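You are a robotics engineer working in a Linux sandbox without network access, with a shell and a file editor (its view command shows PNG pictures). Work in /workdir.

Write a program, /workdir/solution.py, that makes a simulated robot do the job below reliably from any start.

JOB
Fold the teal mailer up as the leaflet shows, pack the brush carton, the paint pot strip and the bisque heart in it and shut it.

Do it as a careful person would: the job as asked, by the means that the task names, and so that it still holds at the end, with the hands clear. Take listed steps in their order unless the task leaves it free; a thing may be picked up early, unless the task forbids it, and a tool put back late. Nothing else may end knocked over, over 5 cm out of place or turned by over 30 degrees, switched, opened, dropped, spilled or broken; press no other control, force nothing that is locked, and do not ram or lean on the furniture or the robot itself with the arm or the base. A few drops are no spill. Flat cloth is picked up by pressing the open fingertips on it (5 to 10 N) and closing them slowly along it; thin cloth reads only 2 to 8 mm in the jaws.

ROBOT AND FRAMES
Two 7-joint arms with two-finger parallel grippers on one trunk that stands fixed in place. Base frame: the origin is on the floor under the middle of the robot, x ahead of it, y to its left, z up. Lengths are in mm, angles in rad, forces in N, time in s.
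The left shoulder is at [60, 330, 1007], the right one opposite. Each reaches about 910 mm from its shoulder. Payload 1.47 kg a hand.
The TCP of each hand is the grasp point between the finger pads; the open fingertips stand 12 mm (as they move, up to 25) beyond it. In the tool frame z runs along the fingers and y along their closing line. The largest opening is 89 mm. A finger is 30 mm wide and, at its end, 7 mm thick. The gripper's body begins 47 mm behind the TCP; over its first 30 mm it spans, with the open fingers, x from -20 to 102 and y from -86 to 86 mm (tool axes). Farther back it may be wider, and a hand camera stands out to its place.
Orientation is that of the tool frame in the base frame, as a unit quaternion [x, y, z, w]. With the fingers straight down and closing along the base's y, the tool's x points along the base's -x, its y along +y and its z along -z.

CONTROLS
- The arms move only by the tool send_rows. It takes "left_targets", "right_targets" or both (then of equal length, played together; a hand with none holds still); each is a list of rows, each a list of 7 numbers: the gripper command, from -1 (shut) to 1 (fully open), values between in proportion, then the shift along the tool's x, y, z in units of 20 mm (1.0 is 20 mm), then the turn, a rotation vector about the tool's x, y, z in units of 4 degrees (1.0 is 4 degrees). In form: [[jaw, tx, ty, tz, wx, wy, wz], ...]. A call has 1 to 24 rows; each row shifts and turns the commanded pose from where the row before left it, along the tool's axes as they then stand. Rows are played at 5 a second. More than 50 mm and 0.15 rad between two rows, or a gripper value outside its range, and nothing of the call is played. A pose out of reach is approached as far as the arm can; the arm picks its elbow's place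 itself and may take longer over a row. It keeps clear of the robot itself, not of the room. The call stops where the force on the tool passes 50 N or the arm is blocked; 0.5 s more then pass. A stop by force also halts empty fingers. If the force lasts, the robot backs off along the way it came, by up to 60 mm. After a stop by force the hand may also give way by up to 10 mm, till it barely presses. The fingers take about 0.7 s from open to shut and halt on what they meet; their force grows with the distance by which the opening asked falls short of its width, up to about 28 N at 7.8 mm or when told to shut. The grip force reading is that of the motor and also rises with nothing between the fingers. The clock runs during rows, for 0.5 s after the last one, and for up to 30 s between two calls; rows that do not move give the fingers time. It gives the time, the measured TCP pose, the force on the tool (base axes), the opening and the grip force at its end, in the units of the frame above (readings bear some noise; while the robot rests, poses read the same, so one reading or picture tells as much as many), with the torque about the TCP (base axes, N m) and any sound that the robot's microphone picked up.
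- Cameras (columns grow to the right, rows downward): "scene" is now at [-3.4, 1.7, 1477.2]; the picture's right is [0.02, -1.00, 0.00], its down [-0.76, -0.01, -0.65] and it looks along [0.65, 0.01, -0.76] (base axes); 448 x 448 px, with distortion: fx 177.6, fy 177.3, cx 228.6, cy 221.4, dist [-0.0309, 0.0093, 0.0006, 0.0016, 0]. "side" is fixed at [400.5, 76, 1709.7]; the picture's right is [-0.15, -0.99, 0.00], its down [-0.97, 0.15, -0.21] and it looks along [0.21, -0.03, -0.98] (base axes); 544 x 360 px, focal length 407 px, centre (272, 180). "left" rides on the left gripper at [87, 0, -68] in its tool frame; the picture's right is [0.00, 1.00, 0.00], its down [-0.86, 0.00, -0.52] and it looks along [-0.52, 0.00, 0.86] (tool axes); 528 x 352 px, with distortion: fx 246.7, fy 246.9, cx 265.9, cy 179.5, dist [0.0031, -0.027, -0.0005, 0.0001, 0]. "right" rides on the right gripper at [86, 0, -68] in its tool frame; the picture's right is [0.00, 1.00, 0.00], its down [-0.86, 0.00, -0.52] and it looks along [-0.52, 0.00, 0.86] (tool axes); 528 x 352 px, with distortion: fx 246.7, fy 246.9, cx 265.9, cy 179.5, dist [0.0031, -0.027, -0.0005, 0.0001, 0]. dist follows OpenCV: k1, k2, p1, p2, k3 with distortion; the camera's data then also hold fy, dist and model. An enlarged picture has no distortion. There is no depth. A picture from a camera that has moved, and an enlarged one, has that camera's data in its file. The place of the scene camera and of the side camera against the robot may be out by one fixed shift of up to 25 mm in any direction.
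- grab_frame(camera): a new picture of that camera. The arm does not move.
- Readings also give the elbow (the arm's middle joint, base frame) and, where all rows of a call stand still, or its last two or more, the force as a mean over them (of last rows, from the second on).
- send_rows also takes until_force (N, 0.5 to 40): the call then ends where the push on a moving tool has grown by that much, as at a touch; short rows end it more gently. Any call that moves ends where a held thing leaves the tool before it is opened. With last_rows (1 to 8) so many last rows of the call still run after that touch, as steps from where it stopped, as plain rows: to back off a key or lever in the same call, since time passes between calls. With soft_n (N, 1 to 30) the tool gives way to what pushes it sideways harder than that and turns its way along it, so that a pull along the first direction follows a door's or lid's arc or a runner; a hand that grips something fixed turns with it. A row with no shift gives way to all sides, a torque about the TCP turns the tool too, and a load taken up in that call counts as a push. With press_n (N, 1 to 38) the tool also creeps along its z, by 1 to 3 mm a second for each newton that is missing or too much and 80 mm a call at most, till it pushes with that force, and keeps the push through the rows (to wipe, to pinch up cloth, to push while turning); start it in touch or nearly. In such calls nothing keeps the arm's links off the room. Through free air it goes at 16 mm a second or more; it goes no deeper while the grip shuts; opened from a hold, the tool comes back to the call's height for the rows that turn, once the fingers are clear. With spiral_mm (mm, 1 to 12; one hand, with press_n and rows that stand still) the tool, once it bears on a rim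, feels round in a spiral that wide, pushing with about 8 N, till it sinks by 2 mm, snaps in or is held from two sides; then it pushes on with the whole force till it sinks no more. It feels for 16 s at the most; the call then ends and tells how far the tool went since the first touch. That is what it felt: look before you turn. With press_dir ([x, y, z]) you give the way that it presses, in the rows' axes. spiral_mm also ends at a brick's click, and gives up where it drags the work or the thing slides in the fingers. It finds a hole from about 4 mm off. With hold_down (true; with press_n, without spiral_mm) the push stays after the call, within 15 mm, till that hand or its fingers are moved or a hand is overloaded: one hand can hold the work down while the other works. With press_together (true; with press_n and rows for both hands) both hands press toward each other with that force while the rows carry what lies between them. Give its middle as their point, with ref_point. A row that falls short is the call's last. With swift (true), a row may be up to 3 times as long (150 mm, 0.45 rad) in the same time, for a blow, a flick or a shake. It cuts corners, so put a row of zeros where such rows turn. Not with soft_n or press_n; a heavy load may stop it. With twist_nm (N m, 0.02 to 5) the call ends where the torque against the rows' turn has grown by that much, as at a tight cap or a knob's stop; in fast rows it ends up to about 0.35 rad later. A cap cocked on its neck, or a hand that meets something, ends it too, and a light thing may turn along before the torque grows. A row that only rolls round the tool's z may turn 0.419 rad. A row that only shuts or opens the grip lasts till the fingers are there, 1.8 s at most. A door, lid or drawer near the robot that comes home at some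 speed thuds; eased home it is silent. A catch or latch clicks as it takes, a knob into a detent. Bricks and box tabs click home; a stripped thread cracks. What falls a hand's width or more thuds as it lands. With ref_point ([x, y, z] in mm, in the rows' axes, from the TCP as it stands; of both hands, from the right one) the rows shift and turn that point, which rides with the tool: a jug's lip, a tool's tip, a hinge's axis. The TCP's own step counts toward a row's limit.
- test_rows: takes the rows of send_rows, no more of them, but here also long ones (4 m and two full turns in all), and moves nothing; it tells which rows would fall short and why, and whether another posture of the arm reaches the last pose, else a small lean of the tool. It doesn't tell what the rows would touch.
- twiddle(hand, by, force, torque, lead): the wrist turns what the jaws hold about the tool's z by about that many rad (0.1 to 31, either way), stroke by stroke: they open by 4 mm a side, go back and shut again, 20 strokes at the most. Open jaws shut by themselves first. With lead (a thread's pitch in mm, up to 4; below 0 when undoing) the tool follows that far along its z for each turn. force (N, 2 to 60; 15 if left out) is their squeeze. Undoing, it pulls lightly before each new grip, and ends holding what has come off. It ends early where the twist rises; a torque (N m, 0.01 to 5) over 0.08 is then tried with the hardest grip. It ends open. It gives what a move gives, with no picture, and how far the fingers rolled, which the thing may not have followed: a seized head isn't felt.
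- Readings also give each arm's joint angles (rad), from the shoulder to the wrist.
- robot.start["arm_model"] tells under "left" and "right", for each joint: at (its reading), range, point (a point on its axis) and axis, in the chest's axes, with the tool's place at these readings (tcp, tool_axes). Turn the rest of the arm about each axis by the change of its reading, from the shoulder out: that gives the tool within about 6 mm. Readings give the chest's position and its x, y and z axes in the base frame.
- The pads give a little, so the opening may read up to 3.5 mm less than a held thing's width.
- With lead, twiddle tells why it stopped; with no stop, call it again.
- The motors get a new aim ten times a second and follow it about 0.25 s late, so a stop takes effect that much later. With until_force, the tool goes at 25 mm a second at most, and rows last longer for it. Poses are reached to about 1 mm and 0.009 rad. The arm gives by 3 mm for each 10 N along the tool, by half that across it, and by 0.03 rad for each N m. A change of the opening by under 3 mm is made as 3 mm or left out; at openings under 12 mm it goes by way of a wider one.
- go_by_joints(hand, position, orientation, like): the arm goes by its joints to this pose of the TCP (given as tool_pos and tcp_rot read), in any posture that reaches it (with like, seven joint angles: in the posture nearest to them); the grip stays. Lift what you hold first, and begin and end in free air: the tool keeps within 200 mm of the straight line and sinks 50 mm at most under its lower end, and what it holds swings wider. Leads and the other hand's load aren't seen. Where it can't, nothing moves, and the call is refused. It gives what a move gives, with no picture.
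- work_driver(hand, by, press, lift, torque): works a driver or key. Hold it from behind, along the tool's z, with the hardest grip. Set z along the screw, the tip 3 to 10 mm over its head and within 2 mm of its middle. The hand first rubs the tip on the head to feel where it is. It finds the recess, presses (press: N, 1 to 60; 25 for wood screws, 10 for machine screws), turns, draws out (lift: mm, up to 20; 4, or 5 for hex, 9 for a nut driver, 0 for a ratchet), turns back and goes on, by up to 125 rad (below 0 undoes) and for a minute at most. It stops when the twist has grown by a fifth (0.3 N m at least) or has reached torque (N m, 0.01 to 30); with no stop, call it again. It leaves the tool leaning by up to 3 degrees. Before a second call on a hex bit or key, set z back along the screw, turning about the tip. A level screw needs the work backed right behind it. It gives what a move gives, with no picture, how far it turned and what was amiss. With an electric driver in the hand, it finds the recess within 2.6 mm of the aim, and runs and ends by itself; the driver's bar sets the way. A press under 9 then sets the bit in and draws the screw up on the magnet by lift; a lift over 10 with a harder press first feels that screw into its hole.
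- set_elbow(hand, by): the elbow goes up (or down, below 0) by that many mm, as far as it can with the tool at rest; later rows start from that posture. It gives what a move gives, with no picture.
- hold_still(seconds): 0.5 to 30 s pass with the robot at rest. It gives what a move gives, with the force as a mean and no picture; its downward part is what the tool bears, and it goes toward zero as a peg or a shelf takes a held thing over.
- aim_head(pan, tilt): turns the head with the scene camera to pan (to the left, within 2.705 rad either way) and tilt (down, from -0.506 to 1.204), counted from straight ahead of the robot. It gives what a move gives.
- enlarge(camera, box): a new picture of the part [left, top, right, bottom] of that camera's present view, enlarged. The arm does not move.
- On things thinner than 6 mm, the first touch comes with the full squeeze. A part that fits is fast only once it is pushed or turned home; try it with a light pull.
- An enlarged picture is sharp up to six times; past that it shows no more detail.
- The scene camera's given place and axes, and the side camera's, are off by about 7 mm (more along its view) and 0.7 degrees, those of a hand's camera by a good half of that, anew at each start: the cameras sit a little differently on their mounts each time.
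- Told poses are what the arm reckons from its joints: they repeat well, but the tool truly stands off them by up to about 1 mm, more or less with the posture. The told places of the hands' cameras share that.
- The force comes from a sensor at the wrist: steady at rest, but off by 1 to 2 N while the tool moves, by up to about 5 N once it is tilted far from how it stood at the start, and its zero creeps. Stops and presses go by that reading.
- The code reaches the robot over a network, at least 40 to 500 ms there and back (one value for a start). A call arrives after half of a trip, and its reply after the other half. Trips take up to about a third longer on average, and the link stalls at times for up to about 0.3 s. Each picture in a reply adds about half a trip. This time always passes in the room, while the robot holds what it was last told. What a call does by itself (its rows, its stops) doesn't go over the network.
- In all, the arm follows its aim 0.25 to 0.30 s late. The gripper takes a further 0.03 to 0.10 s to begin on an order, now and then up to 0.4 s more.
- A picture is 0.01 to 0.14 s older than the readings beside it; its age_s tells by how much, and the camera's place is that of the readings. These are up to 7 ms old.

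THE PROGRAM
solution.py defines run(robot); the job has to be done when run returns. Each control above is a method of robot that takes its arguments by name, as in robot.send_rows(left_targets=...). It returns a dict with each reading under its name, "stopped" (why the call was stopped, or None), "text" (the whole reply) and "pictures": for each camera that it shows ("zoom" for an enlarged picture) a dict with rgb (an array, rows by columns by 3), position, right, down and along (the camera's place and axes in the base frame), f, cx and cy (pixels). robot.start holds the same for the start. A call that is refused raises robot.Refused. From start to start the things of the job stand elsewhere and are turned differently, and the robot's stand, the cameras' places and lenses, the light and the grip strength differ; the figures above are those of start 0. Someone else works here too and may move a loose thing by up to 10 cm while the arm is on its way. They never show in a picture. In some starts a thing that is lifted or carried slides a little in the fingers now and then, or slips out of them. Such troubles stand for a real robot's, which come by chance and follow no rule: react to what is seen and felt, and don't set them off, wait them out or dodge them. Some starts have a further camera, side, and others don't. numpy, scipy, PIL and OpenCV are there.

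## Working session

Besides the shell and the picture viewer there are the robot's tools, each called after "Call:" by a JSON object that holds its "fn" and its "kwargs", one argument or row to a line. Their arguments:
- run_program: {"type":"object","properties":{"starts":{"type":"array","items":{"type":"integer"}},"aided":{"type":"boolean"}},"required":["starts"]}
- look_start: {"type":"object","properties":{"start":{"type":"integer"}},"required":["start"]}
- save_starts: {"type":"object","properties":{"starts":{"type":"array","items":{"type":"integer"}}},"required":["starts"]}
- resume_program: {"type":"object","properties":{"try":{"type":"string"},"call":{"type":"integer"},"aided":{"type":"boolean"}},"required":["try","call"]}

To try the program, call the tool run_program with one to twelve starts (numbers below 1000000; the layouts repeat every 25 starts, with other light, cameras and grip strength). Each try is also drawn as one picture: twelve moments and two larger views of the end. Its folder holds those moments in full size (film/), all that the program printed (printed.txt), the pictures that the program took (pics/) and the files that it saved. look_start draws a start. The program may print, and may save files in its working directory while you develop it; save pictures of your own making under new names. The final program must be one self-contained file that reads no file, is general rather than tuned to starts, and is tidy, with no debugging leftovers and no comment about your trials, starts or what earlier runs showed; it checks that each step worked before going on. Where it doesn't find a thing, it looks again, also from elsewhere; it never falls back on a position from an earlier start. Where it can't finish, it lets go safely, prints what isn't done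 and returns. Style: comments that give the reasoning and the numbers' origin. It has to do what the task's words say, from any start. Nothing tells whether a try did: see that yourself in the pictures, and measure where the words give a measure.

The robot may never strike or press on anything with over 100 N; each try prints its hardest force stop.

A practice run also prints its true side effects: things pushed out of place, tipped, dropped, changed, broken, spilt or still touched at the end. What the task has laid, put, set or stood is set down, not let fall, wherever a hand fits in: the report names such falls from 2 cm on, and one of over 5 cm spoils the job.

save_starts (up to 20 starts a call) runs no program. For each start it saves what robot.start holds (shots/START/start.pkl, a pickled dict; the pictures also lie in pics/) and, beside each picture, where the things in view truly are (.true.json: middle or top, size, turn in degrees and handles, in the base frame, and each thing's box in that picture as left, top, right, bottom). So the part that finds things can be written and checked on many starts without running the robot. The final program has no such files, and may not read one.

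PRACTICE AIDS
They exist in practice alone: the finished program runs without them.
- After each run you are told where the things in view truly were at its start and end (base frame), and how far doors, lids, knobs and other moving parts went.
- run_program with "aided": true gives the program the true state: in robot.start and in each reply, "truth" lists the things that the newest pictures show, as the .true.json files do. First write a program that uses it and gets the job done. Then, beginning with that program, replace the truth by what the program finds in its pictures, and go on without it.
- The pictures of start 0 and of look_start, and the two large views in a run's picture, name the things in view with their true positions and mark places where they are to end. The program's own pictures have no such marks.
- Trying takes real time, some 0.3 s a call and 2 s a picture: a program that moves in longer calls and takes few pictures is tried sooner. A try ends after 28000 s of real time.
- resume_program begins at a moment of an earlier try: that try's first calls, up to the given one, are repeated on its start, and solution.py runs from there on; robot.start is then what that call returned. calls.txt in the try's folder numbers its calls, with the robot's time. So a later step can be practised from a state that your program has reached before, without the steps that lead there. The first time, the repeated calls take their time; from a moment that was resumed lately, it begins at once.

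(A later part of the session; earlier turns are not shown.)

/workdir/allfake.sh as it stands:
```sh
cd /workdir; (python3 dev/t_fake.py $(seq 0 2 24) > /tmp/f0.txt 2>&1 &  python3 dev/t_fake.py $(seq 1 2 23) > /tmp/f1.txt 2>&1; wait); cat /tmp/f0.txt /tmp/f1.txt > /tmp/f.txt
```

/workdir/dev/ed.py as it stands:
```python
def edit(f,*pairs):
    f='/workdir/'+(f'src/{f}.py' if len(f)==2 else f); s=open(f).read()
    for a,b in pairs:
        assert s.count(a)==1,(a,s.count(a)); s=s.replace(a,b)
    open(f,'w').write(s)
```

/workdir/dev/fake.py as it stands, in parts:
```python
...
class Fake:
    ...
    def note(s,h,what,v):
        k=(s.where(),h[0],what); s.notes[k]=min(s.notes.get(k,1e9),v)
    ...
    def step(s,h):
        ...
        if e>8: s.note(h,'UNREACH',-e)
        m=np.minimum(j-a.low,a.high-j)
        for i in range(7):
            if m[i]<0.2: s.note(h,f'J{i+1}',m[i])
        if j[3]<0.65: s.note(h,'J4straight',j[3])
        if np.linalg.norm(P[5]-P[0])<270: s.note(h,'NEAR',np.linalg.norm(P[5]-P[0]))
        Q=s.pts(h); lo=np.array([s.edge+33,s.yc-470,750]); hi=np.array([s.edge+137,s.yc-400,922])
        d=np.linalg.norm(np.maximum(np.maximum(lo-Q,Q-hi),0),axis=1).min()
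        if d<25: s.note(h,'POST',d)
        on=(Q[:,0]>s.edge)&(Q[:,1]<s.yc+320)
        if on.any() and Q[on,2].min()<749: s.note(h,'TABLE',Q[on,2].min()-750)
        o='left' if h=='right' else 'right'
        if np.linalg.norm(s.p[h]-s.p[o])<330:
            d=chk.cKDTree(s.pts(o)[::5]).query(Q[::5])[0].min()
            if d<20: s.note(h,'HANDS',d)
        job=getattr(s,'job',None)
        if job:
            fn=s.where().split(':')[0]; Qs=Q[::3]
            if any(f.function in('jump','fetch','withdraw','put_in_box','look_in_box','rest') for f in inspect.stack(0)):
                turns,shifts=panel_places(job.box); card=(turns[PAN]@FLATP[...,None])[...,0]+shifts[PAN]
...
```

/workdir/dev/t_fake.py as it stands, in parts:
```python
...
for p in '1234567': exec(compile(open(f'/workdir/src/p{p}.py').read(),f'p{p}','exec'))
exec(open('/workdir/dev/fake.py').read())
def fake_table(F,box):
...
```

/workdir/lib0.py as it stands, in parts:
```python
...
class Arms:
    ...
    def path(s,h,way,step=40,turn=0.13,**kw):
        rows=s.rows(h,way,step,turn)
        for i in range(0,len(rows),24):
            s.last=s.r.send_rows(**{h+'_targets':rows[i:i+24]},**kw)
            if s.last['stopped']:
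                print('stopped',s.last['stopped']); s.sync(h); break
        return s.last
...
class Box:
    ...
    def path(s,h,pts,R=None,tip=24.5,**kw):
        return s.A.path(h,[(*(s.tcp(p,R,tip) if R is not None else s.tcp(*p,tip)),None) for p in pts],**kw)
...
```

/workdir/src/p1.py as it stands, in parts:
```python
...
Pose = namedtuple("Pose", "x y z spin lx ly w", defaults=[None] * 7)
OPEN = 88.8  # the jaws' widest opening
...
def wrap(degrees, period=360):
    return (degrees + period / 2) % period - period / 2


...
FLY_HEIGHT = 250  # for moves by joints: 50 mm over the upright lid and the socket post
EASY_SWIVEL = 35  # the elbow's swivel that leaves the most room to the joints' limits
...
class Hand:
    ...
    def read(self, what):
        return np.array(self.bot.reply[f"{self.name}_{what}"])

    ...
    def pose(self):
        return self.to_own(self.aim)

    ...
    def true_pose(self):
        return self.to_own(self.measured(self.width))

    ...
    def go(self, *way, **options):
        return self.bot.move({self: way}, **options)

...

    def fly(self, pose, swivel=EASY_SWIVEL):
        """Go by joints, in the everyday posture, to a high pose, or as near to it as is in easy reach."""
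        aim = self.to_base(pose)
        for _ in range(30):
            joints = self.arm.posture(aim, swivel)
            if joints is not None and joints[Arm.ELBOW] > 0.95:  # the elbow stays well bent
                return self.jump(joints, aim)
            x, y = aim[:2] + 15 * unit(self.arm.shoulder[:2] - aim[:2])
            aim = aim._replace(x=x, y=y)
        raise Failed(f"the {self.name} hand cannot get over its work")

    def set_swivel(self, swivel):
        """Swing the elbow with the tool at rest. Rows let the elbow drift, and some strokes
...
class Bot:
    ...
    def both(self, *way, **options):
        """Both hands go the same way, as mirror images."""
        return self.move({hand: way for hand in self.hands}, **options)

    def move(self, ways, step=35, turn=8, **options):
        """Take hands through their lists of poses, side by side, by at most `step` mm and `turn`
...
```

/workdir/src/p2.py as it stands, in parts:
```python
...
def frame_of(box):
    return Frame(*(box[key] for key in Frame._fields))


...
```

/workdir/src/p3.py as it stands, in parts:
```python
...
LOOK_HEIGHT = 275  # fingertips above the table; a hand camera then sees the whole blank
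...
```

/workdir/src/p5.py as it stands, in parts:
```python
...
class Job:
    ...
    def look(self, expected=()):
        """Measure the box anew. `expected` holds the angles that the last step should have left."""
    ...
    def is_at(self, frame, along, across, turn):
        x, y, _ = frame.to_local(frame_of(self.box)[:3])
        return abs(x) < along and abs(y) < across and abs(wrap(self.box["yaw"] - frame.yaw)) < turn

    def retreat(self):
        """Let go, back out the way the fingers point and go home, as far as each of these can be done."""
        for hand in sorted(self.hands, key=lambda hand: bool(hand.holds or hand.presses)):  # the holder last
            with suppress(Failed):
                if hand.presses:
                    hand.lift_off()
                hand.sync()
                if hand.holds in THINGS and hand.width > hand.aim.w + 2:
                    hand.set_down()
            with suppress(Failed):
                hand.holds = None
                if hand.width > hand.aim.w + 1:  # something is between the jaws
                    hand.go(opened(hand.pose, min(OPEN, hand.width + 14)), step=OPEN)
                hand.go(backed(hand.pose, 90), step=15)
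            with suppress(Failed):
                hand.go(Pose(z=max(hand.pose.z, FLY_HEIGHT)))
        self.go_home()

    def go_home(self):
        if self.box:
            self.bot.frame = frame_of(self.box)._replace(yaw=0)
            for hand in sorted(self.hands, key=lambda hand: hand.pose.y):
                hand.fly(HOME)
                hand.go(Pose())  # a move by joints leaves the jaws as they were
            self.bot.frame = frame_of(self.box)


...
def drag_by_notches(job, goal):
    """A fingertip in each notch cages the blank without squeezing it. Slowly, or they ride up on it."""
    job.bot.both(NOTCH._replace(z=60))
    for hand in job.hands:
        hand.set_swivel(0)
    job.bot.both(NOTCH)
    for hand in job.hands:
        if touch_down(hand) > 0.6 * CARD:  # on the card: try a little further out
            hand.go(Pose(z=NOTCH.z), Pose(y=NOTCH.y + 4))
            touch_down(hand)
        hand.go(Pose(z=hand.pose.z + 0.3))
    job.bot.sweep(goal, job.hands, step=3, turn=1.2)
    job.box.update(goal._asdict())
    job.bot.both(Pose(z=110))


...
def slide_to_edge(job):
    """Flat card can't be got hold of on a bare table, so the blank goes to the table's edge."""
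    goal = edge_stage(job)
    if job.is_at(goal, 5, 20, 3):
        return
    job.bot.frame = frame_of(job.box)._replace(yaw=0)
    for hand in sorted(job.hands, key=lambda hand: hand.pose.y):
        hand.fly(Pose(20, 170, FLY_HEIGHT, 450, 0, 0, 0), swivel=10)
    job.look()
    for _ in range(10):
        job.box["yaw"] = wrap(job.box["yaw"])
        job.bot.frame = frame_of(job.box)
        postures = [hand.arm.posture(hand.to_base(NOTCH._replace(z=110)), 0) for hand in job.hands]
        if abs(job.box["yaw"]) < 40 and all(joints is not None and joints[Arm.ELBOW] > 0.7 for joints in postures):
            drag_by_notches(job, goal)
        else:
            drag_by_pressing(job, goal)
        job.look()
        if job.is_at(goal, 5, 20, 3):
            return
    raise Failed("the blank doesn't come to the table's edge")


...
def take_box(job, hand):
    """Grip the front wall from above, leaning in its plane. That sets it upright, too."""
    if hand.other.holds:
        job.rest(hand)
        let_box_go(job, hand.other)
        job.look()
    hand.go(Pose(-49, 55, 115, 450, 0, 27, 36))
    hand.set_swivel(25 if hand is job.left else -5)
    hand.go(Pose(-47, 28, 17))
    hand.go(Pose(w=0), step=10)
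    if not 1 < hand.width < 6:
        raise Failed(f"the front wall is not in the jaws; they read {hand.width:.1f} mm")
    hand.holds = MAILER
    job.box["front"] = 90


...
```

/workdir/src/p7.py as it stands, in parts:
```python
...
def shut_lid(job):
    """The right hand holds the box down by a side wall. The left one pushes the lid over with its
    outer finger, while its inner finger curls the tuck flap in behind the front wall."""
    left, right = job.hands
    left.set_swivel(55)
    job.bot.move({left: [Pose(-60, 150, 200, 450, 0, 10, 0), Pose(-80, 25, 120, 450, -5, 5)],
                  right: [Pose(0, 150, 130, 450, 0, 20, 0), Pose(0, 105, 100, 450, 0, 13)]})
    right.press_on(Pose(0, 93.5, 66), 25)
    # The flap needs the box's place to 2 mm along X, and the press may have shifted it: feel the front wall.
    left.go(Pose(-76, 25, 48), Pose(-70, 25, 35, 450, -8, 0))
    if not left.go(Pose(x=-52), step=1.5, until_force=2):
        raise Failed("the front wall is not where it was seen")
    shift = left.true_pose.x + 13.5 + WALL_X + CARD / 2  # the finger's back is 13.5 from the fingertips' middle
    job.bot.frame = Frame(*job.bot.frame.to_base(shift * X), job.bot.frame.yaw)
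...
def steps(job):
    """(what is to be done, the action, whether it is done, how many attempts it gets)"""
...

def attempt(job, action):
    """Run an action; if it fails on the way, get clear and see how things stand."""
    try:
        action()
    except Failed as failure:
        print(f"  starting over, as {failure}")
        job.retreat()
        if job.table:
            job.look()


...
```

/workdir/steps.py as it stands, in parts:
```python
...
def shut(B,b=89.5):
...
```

```bash
cd /workdir; export OMP_NUM_THREADS=1 OPENBLAS_NUM_THREADS=1; TRACE=l python3 dev/t_fake.py 3 2>&1 | grep "come_low\|_ear\|take_box\|rest\|bring\|side_wall\|let_box" | cut -c1-100 | awk 'NR>2' | head -70; TRACE=r python3 dev/t_fake.py 5 2>&1 | grep "drag" | head -5;  TRACE=r python3 dev/t_fake.py 5 2>&1 | grep "come_low\|_ear\|take_box\|rest\|bring\|side_wall\|let_box" | cut -c1-100
```

```text
rest:67                l [-1.45  1.08  1.34  1.84 -0.3   1.16 -1.63] sw 60 [560. 396. 877.]
rest:67                l [-1.45  1.08  1.34  1.84 -0.3   1.16 -1.63] sw 60 [560. 396. 877.]
come_low:355           l [-1.71  1.25  1.18  2.34  0.02  0.6  -1.91] sw 65 [504. 340. 799.]
fold_front_ear:363     l [-1.73  1.26  1.13  2.52  0.    0.42 -1.94] sw 67 [467. 288. 780.]
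fold_front_ear:364     l [-1.47  1.33  1.15  2.37  0.03  0.31 -1.88] sw 69 [532. 245. 780.]
fold_front_ear:366     l [-1.6   1.3   1.14  2.36  0.02  0.46 -1.91] sw 67 [515. 297. 780.]
fold_front_ear:367     l [-1.71  1.25  1.18  2.34  0.02  0.6  -1.91] sw 65 [504. 340. 799.]
come_low:355           l [-1.71  1.25  1.18  2.34  0.02  0.6  -1.91] sw 65 [504. 340. 799.]
fold_back_ear:379      l [-1.37  1.36  1.14  1.93  0.03  0.65 -1.86] sw 66 [615. 342. 780.]
fold_back_ear:380      l [-1.5   1.33  1.14  2.15  0.02  0.57 -1.88] sw 66 [564. 326. 780.]
fold_back_ear:381      l [-1.49  1.33  1.15  2.2   0.03  0.51 -1.88] sw 67 [560. 305. 780.]
fold_back_ear:383      l [-1.4   1.35  1.15  2.11  0.03  0.51 -1.86] sw 67 [587. 297. 780.]
fold_back_ear:384      l [-1.36  1.36  1.15  2.12  0.04  0.45 -1.85] sw 68 [593. 276. 780.]
fold_back_ear:385      l [-1.35  1.36  1.15  2.11  0.04  0.46 -1.85] sw 68 [595. 276. 780.]
fold_back_ear:387      l [-1.36  1.36  1.15  2.12  0.04  0.45 -1.85] sw 68 [592. 276. 780.]
fold_back_ear:388      l [-1.45  1.34  1.15  2.13  0.03  0.53 -1.87] sw 67 [576. 310. 780.]
fold_back_ear:389      l [-1.71  1.24  1.18  2.34  0.02  0.6  -1.91] sw 65 [504. 340. 799.]
rest:67                l [-1.4   0.94  1.23  1.85 -0.12  1.13 -1.75] sw 50 [560. 396. 877.]
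take_box:302           l [-1.09  0.07  1.08  2.33  0.66  0.75  0.93] sw 4 [518. 258. 886.]
take_box:302           l [-1.04 -0.02  1.11  2.37  0.72  0.71  1.45] sw -1 [511. 234. 887.]
take_box:303           l [-1.04 -0.35  0.94  2.15  0.8   1.21  1.5 ] sw -19 [ 511.  234. 1022.]
take_box:303           l [-1.55  0.28  1.64  2.41  0.28  0.57  1.76] sw 16 [511. 234. 887.]
take_box:304           l [-0.94  0.54  1.04  2.41 -0.05  0.27  1.96] sw 26 [522. 210. 789.]
take_box:305           l [-0.94  0.54  1.04  2.41 -0.05  0.27  1.96] sw 26 [522. 210. 789.]
bring_box:326          l [-0.96  0.82  1.01  1.93 -0.31  0.96  1.31] sw 38 [553. 284. 789.]
fold_side_wall:416     l [-1.    0.98  1.03  1.76 -0.2   1.15  1.19] sw 46 [557. 294. 798.]
fold_side_wall:418     l [-0.96  0.82  1.01  1.93 -0.31  0.96  1.31] sw 38 [553. 284. 789.]
let_box_go:314         l [-0.96  0.82  1.01  1.93 -0.31  0.96  1.31] sw 38 [553. 284. 789.]
let_box_go:315         l [-1.34  1.09  1.43  1.7  -0.54  1.32 -0.26] sw 64 [583. 405. 901.]
rest:67                l [-1.5   1.48  1.59  1.71 -0.71  1.42 -1.41] sw 87 [560. 436. 877.]
rest:67                l [-1.5   1.48  1.59  1.71 -0.71  1.42 -1.41] sw 87 [560. 436. 877.]
rest:67                l [-1.49  1.48  1.59  1.8  -0.72  1.35 -1.34] sw 87 [560. 396. 877.]
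rest:67                l [-1.49  1.48  1.59  1.8  -0.72  1.35 -1.34] sw 87 [560. 396. 877.]
fold_side_wall:415     l [-1.9   1.45  1.32  2.26 -0.71  0.86 -2.91] sw 78 [489. 416. 795.]
fold_side_wall:417     l [-1.79  1.45  1.27  2.29 -0.77  0.73 -2.84] sw 77 [506. 370. 783.]
fold_side_wall:418     l [-1.81  1.44  1.3   2.29 -0.75  0.75 -2.84] sw 77 [504. 375. 792.]
fold_side_wall:419     l [-1.66  1.39  1.41  2.34 -0.72  0.62 -2.64] sw 77 [534. 292. 859.]
fold_side_wall:421     l [-1.67  1.41  1.35  2.34 -0.74  0.61 -2.68] sw 77 [531. 300. 835.]
fold_side_wall:421     l [-1.61  1.43  1.33  2.33 -0.76  0.56 -2.67] sw 78 [539. 279. 833.]
fold_side_wall:421     l [-1.49  1.22  1.34  2.32 -0.8   0.54 -2.49] sw 67 [543. 267. 829.]
fold_side_wall:421     l [-1.29  0.92  1.34  2.25 -0.83  0.66 -2.25] sw 51 [547. 256. 823.]
fold_side_wall:421     l [-1.09  0.79  1.26  2.16 -0.85  0.81 -2.12] sw 43 [548. 252. 813.]
fold_side_wall:421     l [-0.91  0.74  1.17  2.07 -0.87  0.95 -2.04] sw 39 [549. 252. 803.]
fold_side_wall:421     l [-0.9   0.75  1.15  2.08 -0.89  0.93 -2.03] sw 39 [548. 253. 794.]
fold_side_wall:421     l [-0.92  0.75  1.16  2.09 -0.89  0.93 -2.04] sw 39 [546. 258. 794.]
fold_side_wall:423     l [-0.93  0.74  1.16  2.1  -0.89  0.92 -2.05] sw 38 [545. 261. 793.]
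fold_side_wall:427     l [-0.98  0.73  1.17  2.12 -0.89  0.91 -2.07] sw 38 [541. 274. 794.]
fold_side_wall:428     l [-0.96  0.75  1.14  2.12 -0.91  0.9  -2.06] sw 38 [541. 274. 784.]
fold_side_wall:429     l [-0.93  0.75  1.14  2.1  -0.91  0.9  -2.04] sw 39 [544. 265. 784.]
fold_side_wall:430     l [-1.05  0.66  1.31  2.08 -0.76  1.02 -2.13] sw 37 [544. 265. 853.]
fold_side_wall:431     l [-0.99  0.68  1.26  2.05 -0.79  1.01 -2.12] sw 38 [553. 263. 842.]
fold_side_wall:434     l [-1.73  0.82  1.66  2.33 -0.54  0.84 -2.17] sw 49 [506. 333. 902.]
rest:67                l [-1.41  0.96  1.25  1.85 -0.15  1.13 -1.73] sw 52 [560. 396. 877.]
rest:67                l [-1.41  0.96  1.25  1.85 -0.15  1.13 -1.73] sw 52 [560. 396. 877.]
rest:67                l [-1.42  0.99  1.22  1.74 -0.17  1.23 -1.78] sw 52 [560. 441. 877.]
      lift_front_wall:261 l:J7=0.19 | set_front_wall:281 l:TABLE=-2 | take_box:303 l:J2sw=-0.35 l:SW
drag_by_notches:143    r [-2.12 -0.64  2.19  1.87  0.64  0.97  1.47] sw -30 [ 596. -224.  834.]
drag_by_notches:145    r [-2.04 -0.45  2.    1.57  0.41  1.39  1.61] sw -27 [ 596. -224. 1024.]
drag_by_notches:145    r [-0.43  0.52  0.7   1.88 -0.42  0.89  2.17] sw 19 [ 596. -224.  834.]
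drag_by_notches:146    r [ 0.19  0.51  0.    1.92 -0.    0.71  1.89] sw 0 [ 596. -224.  782.]
drag_by_notches:151    r [ 0.19  0.52  0.    1.93 -0.    0.69  1.89] sw 0 [ 596. -224.  775.]
take_box:302           r [-0.66  0.43  1.33  2.29 -0.06  0.47  2.21] sw 24 [441.  19. 887.]
take_box:304           r [ 1.17  0.44 -0.48  2.15  1.19  0.58  1.31] sw -11 [443.  46. 789.]
take_box:305           r [ 1.17  0.44 -0.48  2.15  1.19  0.58  1.31] sw -11 [443.  46. 789.]
bring_box:326          r [ 0.9   0.73 -0.49  1.67  0.99  1.    1.1 ] sw -18 [549.  32. 789.]
let_box_go:314         r [ 0.9   0.73 -0.49  1.67  0.99  1.    1.1 ] sw -18 [549.  32. 789.]
let_box_go:315         r [ 0.67  0.34 -0.46  1.91  0.86  0.98 -0.62] sw -9 [571. -91. 901.]
rest:67                r [ 0.44  0.34 -0.33  2.02  1.11  1.04 -2.17] sw -6 [ 560. -122.  877.]
rest:67                r [ 0.44  0.34 -0.33  2.02  1.11  1.04 -2.17] sw -6 [ 560. -122.  877.]
rest:67                r [ 0.44  0.34 -0.33  2.02  1.11  1.04 -2.17] sw -6 [ 560. -122.  877.]
rest:67                r [ 0.44  0.34 -0.33  2.02  1.11  1.04 -2.17] sw -6 [ 560. -122.  877.]
come_low:355           r [-1.06  1.61  1.35  2.52  0.58 -0.43 -2.27] sw 90 [494. -60. 799.]
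fold_front_ear:363     r [-0.92  1.83  1.32  2.53  0.45 -0.65 -2.29] sw 103 [461.  -6. 780.]
fold_front_ear:364     r [-0.71  1.76  1.39  2.25  0.51 -0.54 -2.26] sw 97 [528.  32. 780.]
fold_front_ear:366     r [-0.9   1.72  1.35  2.4   0.53 -0.5  -2.29] sw 95 [508. -18. 780.]
fold_front_ear:367     r [-1.06  1.62  1.36  2.52  0.59 -0.43 -2.29] sw 90 [494. -60. 799.]
come_low:355           r [-1.06  1.62  1.36  2.52  0.59 -0.43 -2.29] sw 90 [494. -60. 799.]
fold_back_ear:379      r [-0.87  1.46  1.28  2.13  0.65 -0.11 -2.24] sw 77 [604. -70. 780.]
fold_back_ear:380      r [-0.92  1.58  1.33  2.28  0.62 -0.3  -2.29] sw 85 [555. -50. 780.]
fold_back_ear:381      r [-0.87  1.62  1.34  2.27  0.6  -0.35 -2.29] sw 88 [552. -30. 780.]
fold_back_ear:383      r [-0.8   1.58  1.34  2.16  0.62 -0.29 -2.27] sw 85 [579. -23. 780.]
fold_back_ear:384      r [-0.73  1.59  1.35  2.11  0.62 -0.31 -2.26] sw 86 [586.  -3. 780.]
fold_back_ear:385      r [-0.73  1.59  1.34  2.1   0.62 -0.3  -2.26] sw 85 [589.  -3. 780.]
fold_back_ear:387      r [-0.73  1.59  1.35  2.11  0.62 -0.31 -2.26] sw 86 [586.  -2. 780.]
fold_back_ear:388      r [-0.86  1.58  1.33  2.22  0.62 -0.3  -2.28] sw 85 [568. -36. 780.]
fold_back_ear:389      r [-1.06  1.62  1.36  2.52  0.61 -0.44 -2.31] sw 91 [494. -60. 799.]
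rest:67                r [-0.77  0.54  1.01  2.09  0.53  0.69 -1.83] sw 26 [ 560. -122.  877.]
fold_side_wall:415     r [-1.13  0.96  1.14  2.67 -0.25 -0.22 -2.78] sw 51 [ 473. -135.  795.]
fold_side_wall:417     r [-0.89  0.99  1.07  2.57 -0.19 -0.31 -2.75] sw 51 [493. -90. 783.]
fold_side_wall:418     r [-0.94  0.97  1.1   2.59 -0.19 -0.29 -2.74] sw 50 [491. -95. 792.]
fold_side_wall:419     r [-0.73  0.88  1.2   2.42 -0.07 -0.26 -2.6 ] sw 46 [527. -14. 859.]
fold_side_wall:421     r [-0.72  0.93  1.15  2.44 -0.09 -0.3  -2.64] sw 48 [523. -22. 835.]
fold_side_wall:421     r [-0.65  0.98  1.13  2.38 -0.1  -0.33 -2.65] sw 50 [533.  -2. 833.]
fold_side_wall:421     r [-0.44  0.72  1.    2.28  0.08 -0.14 -2.54] sw 34 [538.  10. 829.]
fold_side_wall:421     r [ 0.1   0.49  0.51  2.06  0.05  0.3  -2.26] sw 13 [542.  20. 823.]
fold_side_wall:421     r [ 0.31  0.55  0.32  1.85 -0.12  0.62 -2.05] sw 10 [544.  24. 813.]
fold_side_wall:421     r [ 0.42  0.64  0.26  1.65 -0.2   0.87 -1.97] sw 9 [544.  25. 803.]
fold_side_wall:421     r [ 0.42  0.65  0.25  1.66 -0.2   0.85 -1.96] sw 9 [544.  24. 794.]
fold_side_wall:421     r [ 0.41  0.64  0.25  1.68 -0.2   0.84 -1.97] sw 9 [542.  19. 794.]
fold_side_wall:423     r [ 0.41  0.63  0.25  1.7  -0.2   0.83 -1.97] sw 9 [540.  15. 793.]
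fold_side_wall:427     r [ 0.39  0.59  0.26  1.76 -0.2   0.81 -1.98] sw 8 [535.   3. 794.]
fold_side_wall:428     r [ 0.39  0.61  0.25  1.76 -0.2   0.79 -1.98] sw 8 [535.   3. 784.]
fold_side_wall:429     r [ 0.4   0.64  0.25  1.72 -0.21  0.81 -1.97] sw 9 [539.  12. 784.]
fold_side_wall:430     r [ 0.39  0.53  0.28  1.68 -0.17  0.96 -2.  ] sw 8 [539.  12. 853.]
fold_side_wall:431     r [ 0.39  0.57  0.27  1.65 -0.18  0.95 -2.  ] sw 8 [548.  13. 842.]
fold_side_wall:434     r [ 0.12  0.06  0.39  2.3   0.52  0.49 -2.29] sw 1 [497. -53. 902.]
rest:67                r [-0.1   0.33  0.26  2.04  0.95  0.9  -2.08] sw 5 [ 560. -122.  877.]
rest:67                r [-0.1   0.33  0.26  2.04  0.95  0.9  -2.08] sw 5 [ 560. -122.  877.]
take_box:302           r [0.52 0.24 0.08 2.13 0.71 0.46 1.37] sw 1 [517.  15. 886.]
take_box:302           r [ 0.71  0.26 -0.04  2.1   0.58  0.41  2.17] sw -1 [508.  45. 887.]
take_box:304           r [0.65 0.54 0.08 2.   0.74 0.23 2.  ] sw 2 [521.  68. 789.]
take_box:305           r [0.65 0.54 0.08 2.   0.74 0.23 2.  ] sw 2 [521.  68. 789.]
bring_box:326          r [0.36 0.66 0.18 1.71 0.52 0.77 1.34] sw 6 [549.  32. 789.]
fold_side_wall:416     r [0.16 0.7  0.3  1.71 0.72 0.86 1.11] sw 11 [553.  22. 798.]
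fold_side_wall:418     r [0.35 0.66 0.18 1.71 0.52 0.77 1.34] sw 6 [549.  32. 789.]
bring_box:326          r [0.45 0.57 0.17 1.91 0.67 0.48 1.62] sw 5 [532.  48. 789.]
let_box_go:314         r [0.45 0.56 0.17 1.91 0.67 0.48 1.62] sw 5 [532.  47. 789.]
let_box_go:315         r [ 0.19  0.05  0.25  2.32  0.82  0.51 -0.21] sw 1 [505. -75. 901.]
rest:67                r [-0.08  0.33  0.24  2.04  0.95  0.91 -2.09] sw 5 [ 560. -122.  877.]
```

```bash
cd /workdir; python3 - <<'E'
import sys; sys.path.insert(0,'/workdir/dev')
from ed import edit
edit('p5',('''    job.bot.frame = frame_of(job.box)._replace(yaw=0)
    for hand in sorted(job.hands, key=lambda hand: hand.pose.y):
        hand.fly(Pose(20, 170, FLY_HEIGHT, 450, 0, 0, 0), swivel=10)
    job.look()
''','''    job.bot.frame = frame_of(job.box)._replace(yaw=np.clip(wrap(job.box["yaw"]), -30, 30))
    job.fly(NOTCH._replace(x=70, y=170, z=FLY_HEIGHT), swivel=15)
    job.look()
'''),
('''    job.bot.both(NOTCH._replace(z=60))
    for hand in job.hands:
        hand.set_swivel(0)
''','''    job.bot.both(NOTCH._replace(z=60))
    for hand in job.hands:
        hand.set_swivel(0)
    before = job.bot.frame
    job.look()
    if not job.is_at(before, 15, 15, 8):  # someone has moved it
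        return
'''),
('''    def go_home(self):
        if self.box:
            self.bot.frame = frame_of(self.box)._replace(yaw=0)
            for hand in sorted(self.hands, key=lambda hand: hand.pose.y):
                hand.fly(HOME)
                hand.go(Pose())  # a move by joints leaves the jaws as they were
            self.bot.frame = frame_of(self.box)
''','''    def fly(self, pose, swivel=EASY_SWIVEL):
        for hand in sorted(self.hands, key=lambda hand: hand.pose.y):  # the one in the other's way first
            hand.fly(pose, swivel)
        self.bot.both(Pose())  # a move by joints leaves the jaws as they were

    def go_home(self):
        if self.box:
            self.bot.frame = frame_of(self.box)._replace(yaw=0)
            self.fly(HOME)
            self.bot.frame = frame_of(self.box)
'''),
('''        for hand in sorted(self.hands, key=lambda hand: bool(hand.holds or hand.presses)):  # the holder last
''','''        low = [hand for hand in self.hands if hand.true_pose.z < FLY_HEIGHT - 10]
        for hand in sorted(low, key=lambda hand: bool(hand.holds or hand.presses)):  # the holder last
'''),
('''    hand.go(Pose(-49, 55, 115, 450, 0, 27, 36))
''','''    if hand is job.left:
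        hand.set_swivel(70)  # its elbow comes up a long way in the next move
    hand.go(Pose(-49, 55, 115, 450, 0, 27, 36))
'''))
edit('p6',('''        for hand in sorted(job.hands, key=lambda hand: hand.pose.y):
            hand.fly(Pose(x, y, LOOK_HEIGHT, spin, 0, 0, OPEN))
''','''        job.fly(Pose(x, y, LOOK_HEIGHT, spin, 0, 0, OPEN))
'''))
s=open('/workdir/src/p7.py').read()
s=s[:s.index('def attempt(')]+'''def achieve(job, action, done, attempts):
    """Repeat an action till its result is seen. Before each new attempt the hands get clear, and look."""
    for number in range(attempts):
        try:
            if number:
                job.retreat()
                if job.table:
                    job.look()
            if not done():
                action()
            if done():
                return True
        except Failed as failure:
            print(f"  starting over, as {failure}")
    return False


def run(robot):
    job = Job(robot)
    to_do = list(steps(job))
    while to_do:
        print(to_do[0][0])
        if not achieve(job, *to_do[0][1:]):
            with suppress(Failed):
                job.retreat()
            print("Not done:", "; ".join(what for what, *_ in to_do))
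            return
        del to_do[0]
    print("The mailer is folded, packed and shut.")
'''
open('/workdir/src/p7.py','w').write(s)
edit('p7',("    left.set_swivel(55)\n    job.bot.move({left: [Pose(-60","    left.set_swivel(70)\n    job.bot.move({left: [Pose(-60"))
edit('dev/fake.py',("        if d<25: s.note(h,'POST',d)\n","        if d<25: s.note(h,'POST',d)\n        A=np.linspace(P[3],P[5],12); d=np.linalg.norm(np.maximum(np.maximum(lo-A,A-hi),0),axis=1).min()-50\n        if d<25: s.note(h,'ARMPOST',d)\n"))
E
sed -i "s/s.note(h,'TABLE',Q\[on,2\].min()-750)/s.note(h,'TABLE',Q[on,2].min()-750) if Q[on,2].min()<747 else None/" dev/fake.py
export OMP_NUM_THREADS=1 OPENBLAS_NUM_THREADS=1; time bash allfake.sh; cut -c1-700 /tmp/f.txt
```

```text
0 E480.0 yc98.0 t=690 cpu=13 carton:r180/0>(76,-290) strip:l180/-12>(316,214) carton:r90/12>box strip:l180/-12>(100,262) strip:l270/12>box heart:r0/12>box 
      fetch:177 r:POST=24 | fetch:191 r:POST=24 | fetch:192 r:POST=24 | fetch:197 r:POST=25 | fetch:201 r:POST=25 | shut_lid:92 l:SWING=-23 | shut_lid:128 l:J7=0.20
2 E480.0 yc98.0 t=717 cpu=14 strip:l0/-12>(316,262) heart:r0/0>(52,-266) carton:r180/-12>(76,-98) carton:l90/12>box strip:l0/-12>(100,262) strip:l90/12>box heart:r0/12>box 
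      shut_lid:92 l:SWING=-23 | shut_lid:128 l:J7=0.20
4 E430.0 yc98.0 t=666 cpu=13 strip:l0/0>(342,238) carton:r270/12>box strip:l0/0>(126,262) strip:l90/12>box heart:r0/12>box 
      lift_back_wall:218 l:SWING=-26 | fold_back_ear:388 r:ARMPOST=21 | fold_back_ear:389 r:ARMPOST=25 | shut_lid:92 l:SWING=-23 | shut_lid:128 l:J7=0.18
6 E430.0 yc98.0 t=663 cpu=12 strip:l0/0>(342,238) carton:r0/0>(126,-98) carton:l90/12>box strip:l90/12>box heart:r90/12>box 
      drag_by_notches:147 r:J7=0.12 | drag_by_notches:149 r:J7=0.16 | fold_back_ear:388 r:ARMPOST=21 | fold_back_ear:389 r:ARMPOST=25 | fetch:176 l:J7=0.16 | fetch:177 l:J7=0.16 | fetch:202 l:BOX=3 | shut_lid:92 l:SWING=-23 | shut_lid:128 l:J7=0.18
8 E430 yc-2 t=634 cpu=11 strip:l0/0>(342,266) carton:r90/12>box strip:l270/12>box heart:r0/12>box 
      put_down:211 l:J4straight=0.62 | fetch:177 r:LEAF=4 | fetch:191 r:LEAF=2 | fetch:192 r:LEAF=1 | fetch:197 r:LEAF=1 | fetch:201 r:LEAF=1 | fetch:202 l:BOX=10 | shut_lid:92 l:SWING=-24 | shut_lid:128 l:J7=0.04
10 E430.0 yc-2.0 t=640 cpu=12 strip:l0/-12>(342,242) carton:r270/12>box strip:l270/12>box heart:r0/12>box 
      drag_by_notches:147 l:J7=0.15 | drag_by_notches:149 l:J7=0.19 | fetch:202 l:BOX=2 | shut_lid:92 l:SWING=-24 | shut_lid:128 l:J7=0.04
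12 E430.0 yc48.0 t=638 cpu=12 strip:l0/0>(342,240) carton:r90/12>box strip:l270/12>box heart:r0/12>box 
      fetch:177 r:J7=0.19 | fetch:191 r:J7=0.19 | fetch:192 r:J7=0.18 | fetch:197 r:J7=0.18 | fetch:201 r:J7=0.18 | fetch:202 r:BOX=5 l:BOX=2 | shut_lid:92 l:SWING=-24 | shut_lid:128 l:J7=0.10
14 E430.0 yc48.0 t=671 cpu=13 strip:l0/0>(342,264) carton:r90/12>box strip:l0/0>(126,264) strip:l90/12>box heart:r0/12>box 
      fetch:202 r:ITEMbi=12 | shut_lid:92 l:SWING=-24 | shut_lid:128 l:J7=0.10
16 E430.0 yc148.0 t=683 cpu=14 heart:r0/0>(78,-292) carton:r180/24>(126,-100) carton:l270/12>box strip:l270/12>box heart:l0/12>box 
      lift_front_wall:268 l:J7=0.19 | take_box:312 l:J2sw=-0.41 l:SWING=-93 | fold_back_ear:388 r:ARMPOST=14 | fold_back_ear:389 r:ARMPOST=18 | fold_side_wall:424 l:J7=0.14 | fold_side_wall:426 l:J7=0.16 | fetch:202 l:BOX=1 | shut_lid:92 l:SWING=-23
18 E430.0 yc-52.0 t=501 cpu=147 strip:l0/-12>(366,268) carton:r90/12>box   starting over, as there is no way to get the paint pot strip to the box   starting over, as there is no way to get the paint pot strip to the box   starting over, as there is no way to get the paint pot strip to the box   starting over, as there is no way to get the paint pot strip to the box   starting over, as there is no way to get the paint pot strip to the box   starting over, as there is no way to get the paint pot strip to the box   starting over, as there is no way to get the paint pot strip to the box Not done: pack the paint pot strip; pack the bisque heart; fold the lid's flaps; shut the lid 
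      fetch:202 r:ITEMbi=11
20 E480.0 yc98.0 t=683 cpu=12 carton:r0/0>(76,-98) carton:l90/12>box strip:l0/-12>(100,262) strip:l90/12>box heart:r180/12>box 
      shut_lid:92 l:SWING=-23 | shut_lid:128 l:J7=0.20
22 E430.0 yc148.0 t=706 cpu=12 strip:l0/0>(342,236) carton:r0/-12>(126,-100) carton:l270/12>box strip:l270/12>box heart:l270/12>box 
      drag_by_pressing:172 r:J7=0.08 | drag_by_pressing:174 r:J7=0.08 | drag_by_pressing:175 r:J7=0.10 | lift_front_wall:268 l:J7=0.19 | take_box:312 l:J2sw=-0.41 l:SWING=-93 | fold_back_ear:388 r:ARMPOST=14 | fold_back_ear:389 r:ARMPOST=18 | fold_side_wall:424 l:J7=0.14 | fold_side_wall:426 l:J7=0.16 | fetch:176 l:J7=0.16 | fetch:177 l:J7=0.16 | fetch:202 l:BOX=3 | shut_lid:92 l:SWING=-23
24 E480 yc98 t=640 cpu=12 carton:r90/12>box strip:l0/24>(100,262) strip:l90/12>box heart:r270/12>box 
      fetch:177 l:BOX=1 | fetch:191 l:BOX=6 | fetch:192 l:BOX=8 | fetch:201 l:BOX=12 | fetch:202 l:BOX=1 | shut_lid:92 l:SWING=-23 | shut_lid:128 l:J7=0.20
1 E430.0 yc-2.0 t=662 cpu=12 carton:r0/0>(246,-238) carton:r90/12>box strip:l180/12>(126,266) strip:l270/12>box heart:r0/12>box 
      shut_lid:92 l:SWING=-24 | shut_lid:128 l:J7=0.04
3 E430.0 yc148.0 t=669 cpu=12 strip:l0/0>(342,236) carton:r0/0>(126,-100) carton:l90/12>box strip:l90/12>box heart:l315/12>box 
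      lift_front_wall:268 l:J7=0.19 | take_box:312 l:J2sw=-0.41 l:SWING=-93 | fold_back_ear:388 r:ARMPOST=14 | fold_back_ear:389 r:ARMPOST=18 | fold_side_wall:424 l:J7=0.14 | fold_side_wall:426 l:J7=0.16 | fetch:176 l:J7=0.16 | fetch:177 l:J7=0.16 | fetch:202 l:BOX=3 | shut_lid:92 l:SWING=-23
5 E430.0 yc-2.0 t=674 cpu=12 strip:l0/-12>(342,242) carton:r90/12>box strip:l0/-12>(126,266) strip:l270/12>box heart:r180/12>box 
      lift_back_wall:218 l:SWING=-21 | shut_lid:92 l:SWING=-24 | shut_lid:128 l:J7=0.04
7 E480.0 yc98.0 t=694 cpu=13 strip:l0/-12>(316,214) carton:r90/12>box strip:l0/-12>(100,262) strip:l90/12>box heart:r270/-24>(76,-98) heart:l90/12>box 
      fetch:202 r:BOX=4 | shut_lid:92 l:SWING=-23 | shut_lid:128 l:J7=0.20
9 E430.0 yc-2.0 t=684 cpu=12 strip:l0/12>(342,242) carton:r90/12>box strip:l180/-12>(126,266) strip:l270/12>box heart:r0/12>box 
      fetch:176 l:J7=0.16 | fetch:177 l:J7=0.16 | shut_lid:92 l:SWING=-24 | shut_lid:128 l:J7=0.04
11 E430.0 yc48.0 t=627 cpu=11 strip:l0/0>(342,240) carton:r90/12>box strip:l270/12>box heart:r90/12>box 
      fetch:202 l:BOX=2 | shut_lid:92 l:SWING=-24 | shut_lid:128 l:J7=0.10
13 E430.0 yc48.0 t=663 cpu=12 strip:l0/0>(342,240) carton:r90/12>box strip:l180/0>(126,264) strip:l270/12>box heart:r180/12>box 
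      shut_lid:92 l:SWING=-24 | shut_lid:128 l:J7=0.10
15 E430.0 yc98.0 t=634 cpu=11 strip:l0/0>(342,238) carton:r90/12>box strip:l270/12>box heart:r180/12>box 
      fold_back_ear:388 r:ARMPOST=21 | fold_back_ear:389 r:ARMPOST=25 | fetch:176 l:J7=0.16 | fetch:177 l:J7=0.16 | fetch:202 l:BOX=3 | shut_lid:92 l:SWING=-24 | shut_lid:128 l:J7=0.18
17 E430.0 yc98.0 t=636 cpu=11 strip:l0/0>(342,238) carton:r90/12>box strip:l90/12>box heart:r180/12>box 
      drag_by_notches:147 r:J7=0.06 | drag_by_notches:149 r:J7=0.11 | fold_back_ear:388 r:ARMPOST=21 | fold_back_ear:389 r:ARMPOST=25 | fetch:176 l:J7=0.16 | fetch:177 l:J7=0.16 | fetch:202 l:BOX=3 | shut_lid:92 l:SWING=-23 | shut_lid:128 l:J7=0.18
19 E480.0 yc-2.0 t=690 cpu=13 strip:l0/-12>(316,266) carton:r90/12>box strip:l0/-12>(100,266) strip:l90/12>box heart:r0/24>(76,-94) heart:r0/12>box 
      shut_lid:92 l:SWING=-24 | shut_lid:128 l:J7=0.06
21 E430.0 yc48.0 t=678 cpu=12 carton:r270/-24>(126,-96) carton:r90/12>box strip:l0/0>(126,264) strip:l90/12>box heart:r0/12>box 
      fetch:192 r:ARMPOST=14 | fetch:197 r:ARMPOST=14 | fetch:201 r:ARMPOST=22 | fetch:202 r:ITEMbi=11 | shut_lid:92 l:SWING=-24 | shut_lid:128 l:J7=0.10
23 E430.0 yc-2.0 t=663 cpu=11 strip:l0/0>(342,266) carton:r90/12>box strip:l0/0>(126,266) strip:l90/12>box heart:r45/12>box 
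      put_down:211 l:J4straight=0.65 | fetch:177 l:J4straight=0.64 | shut_lid:92 l:SWING=-24 | shut_lid:128 l:J7=0.04
real	4m57.869s
user	7m17.806s
sys	0m1.113s
```

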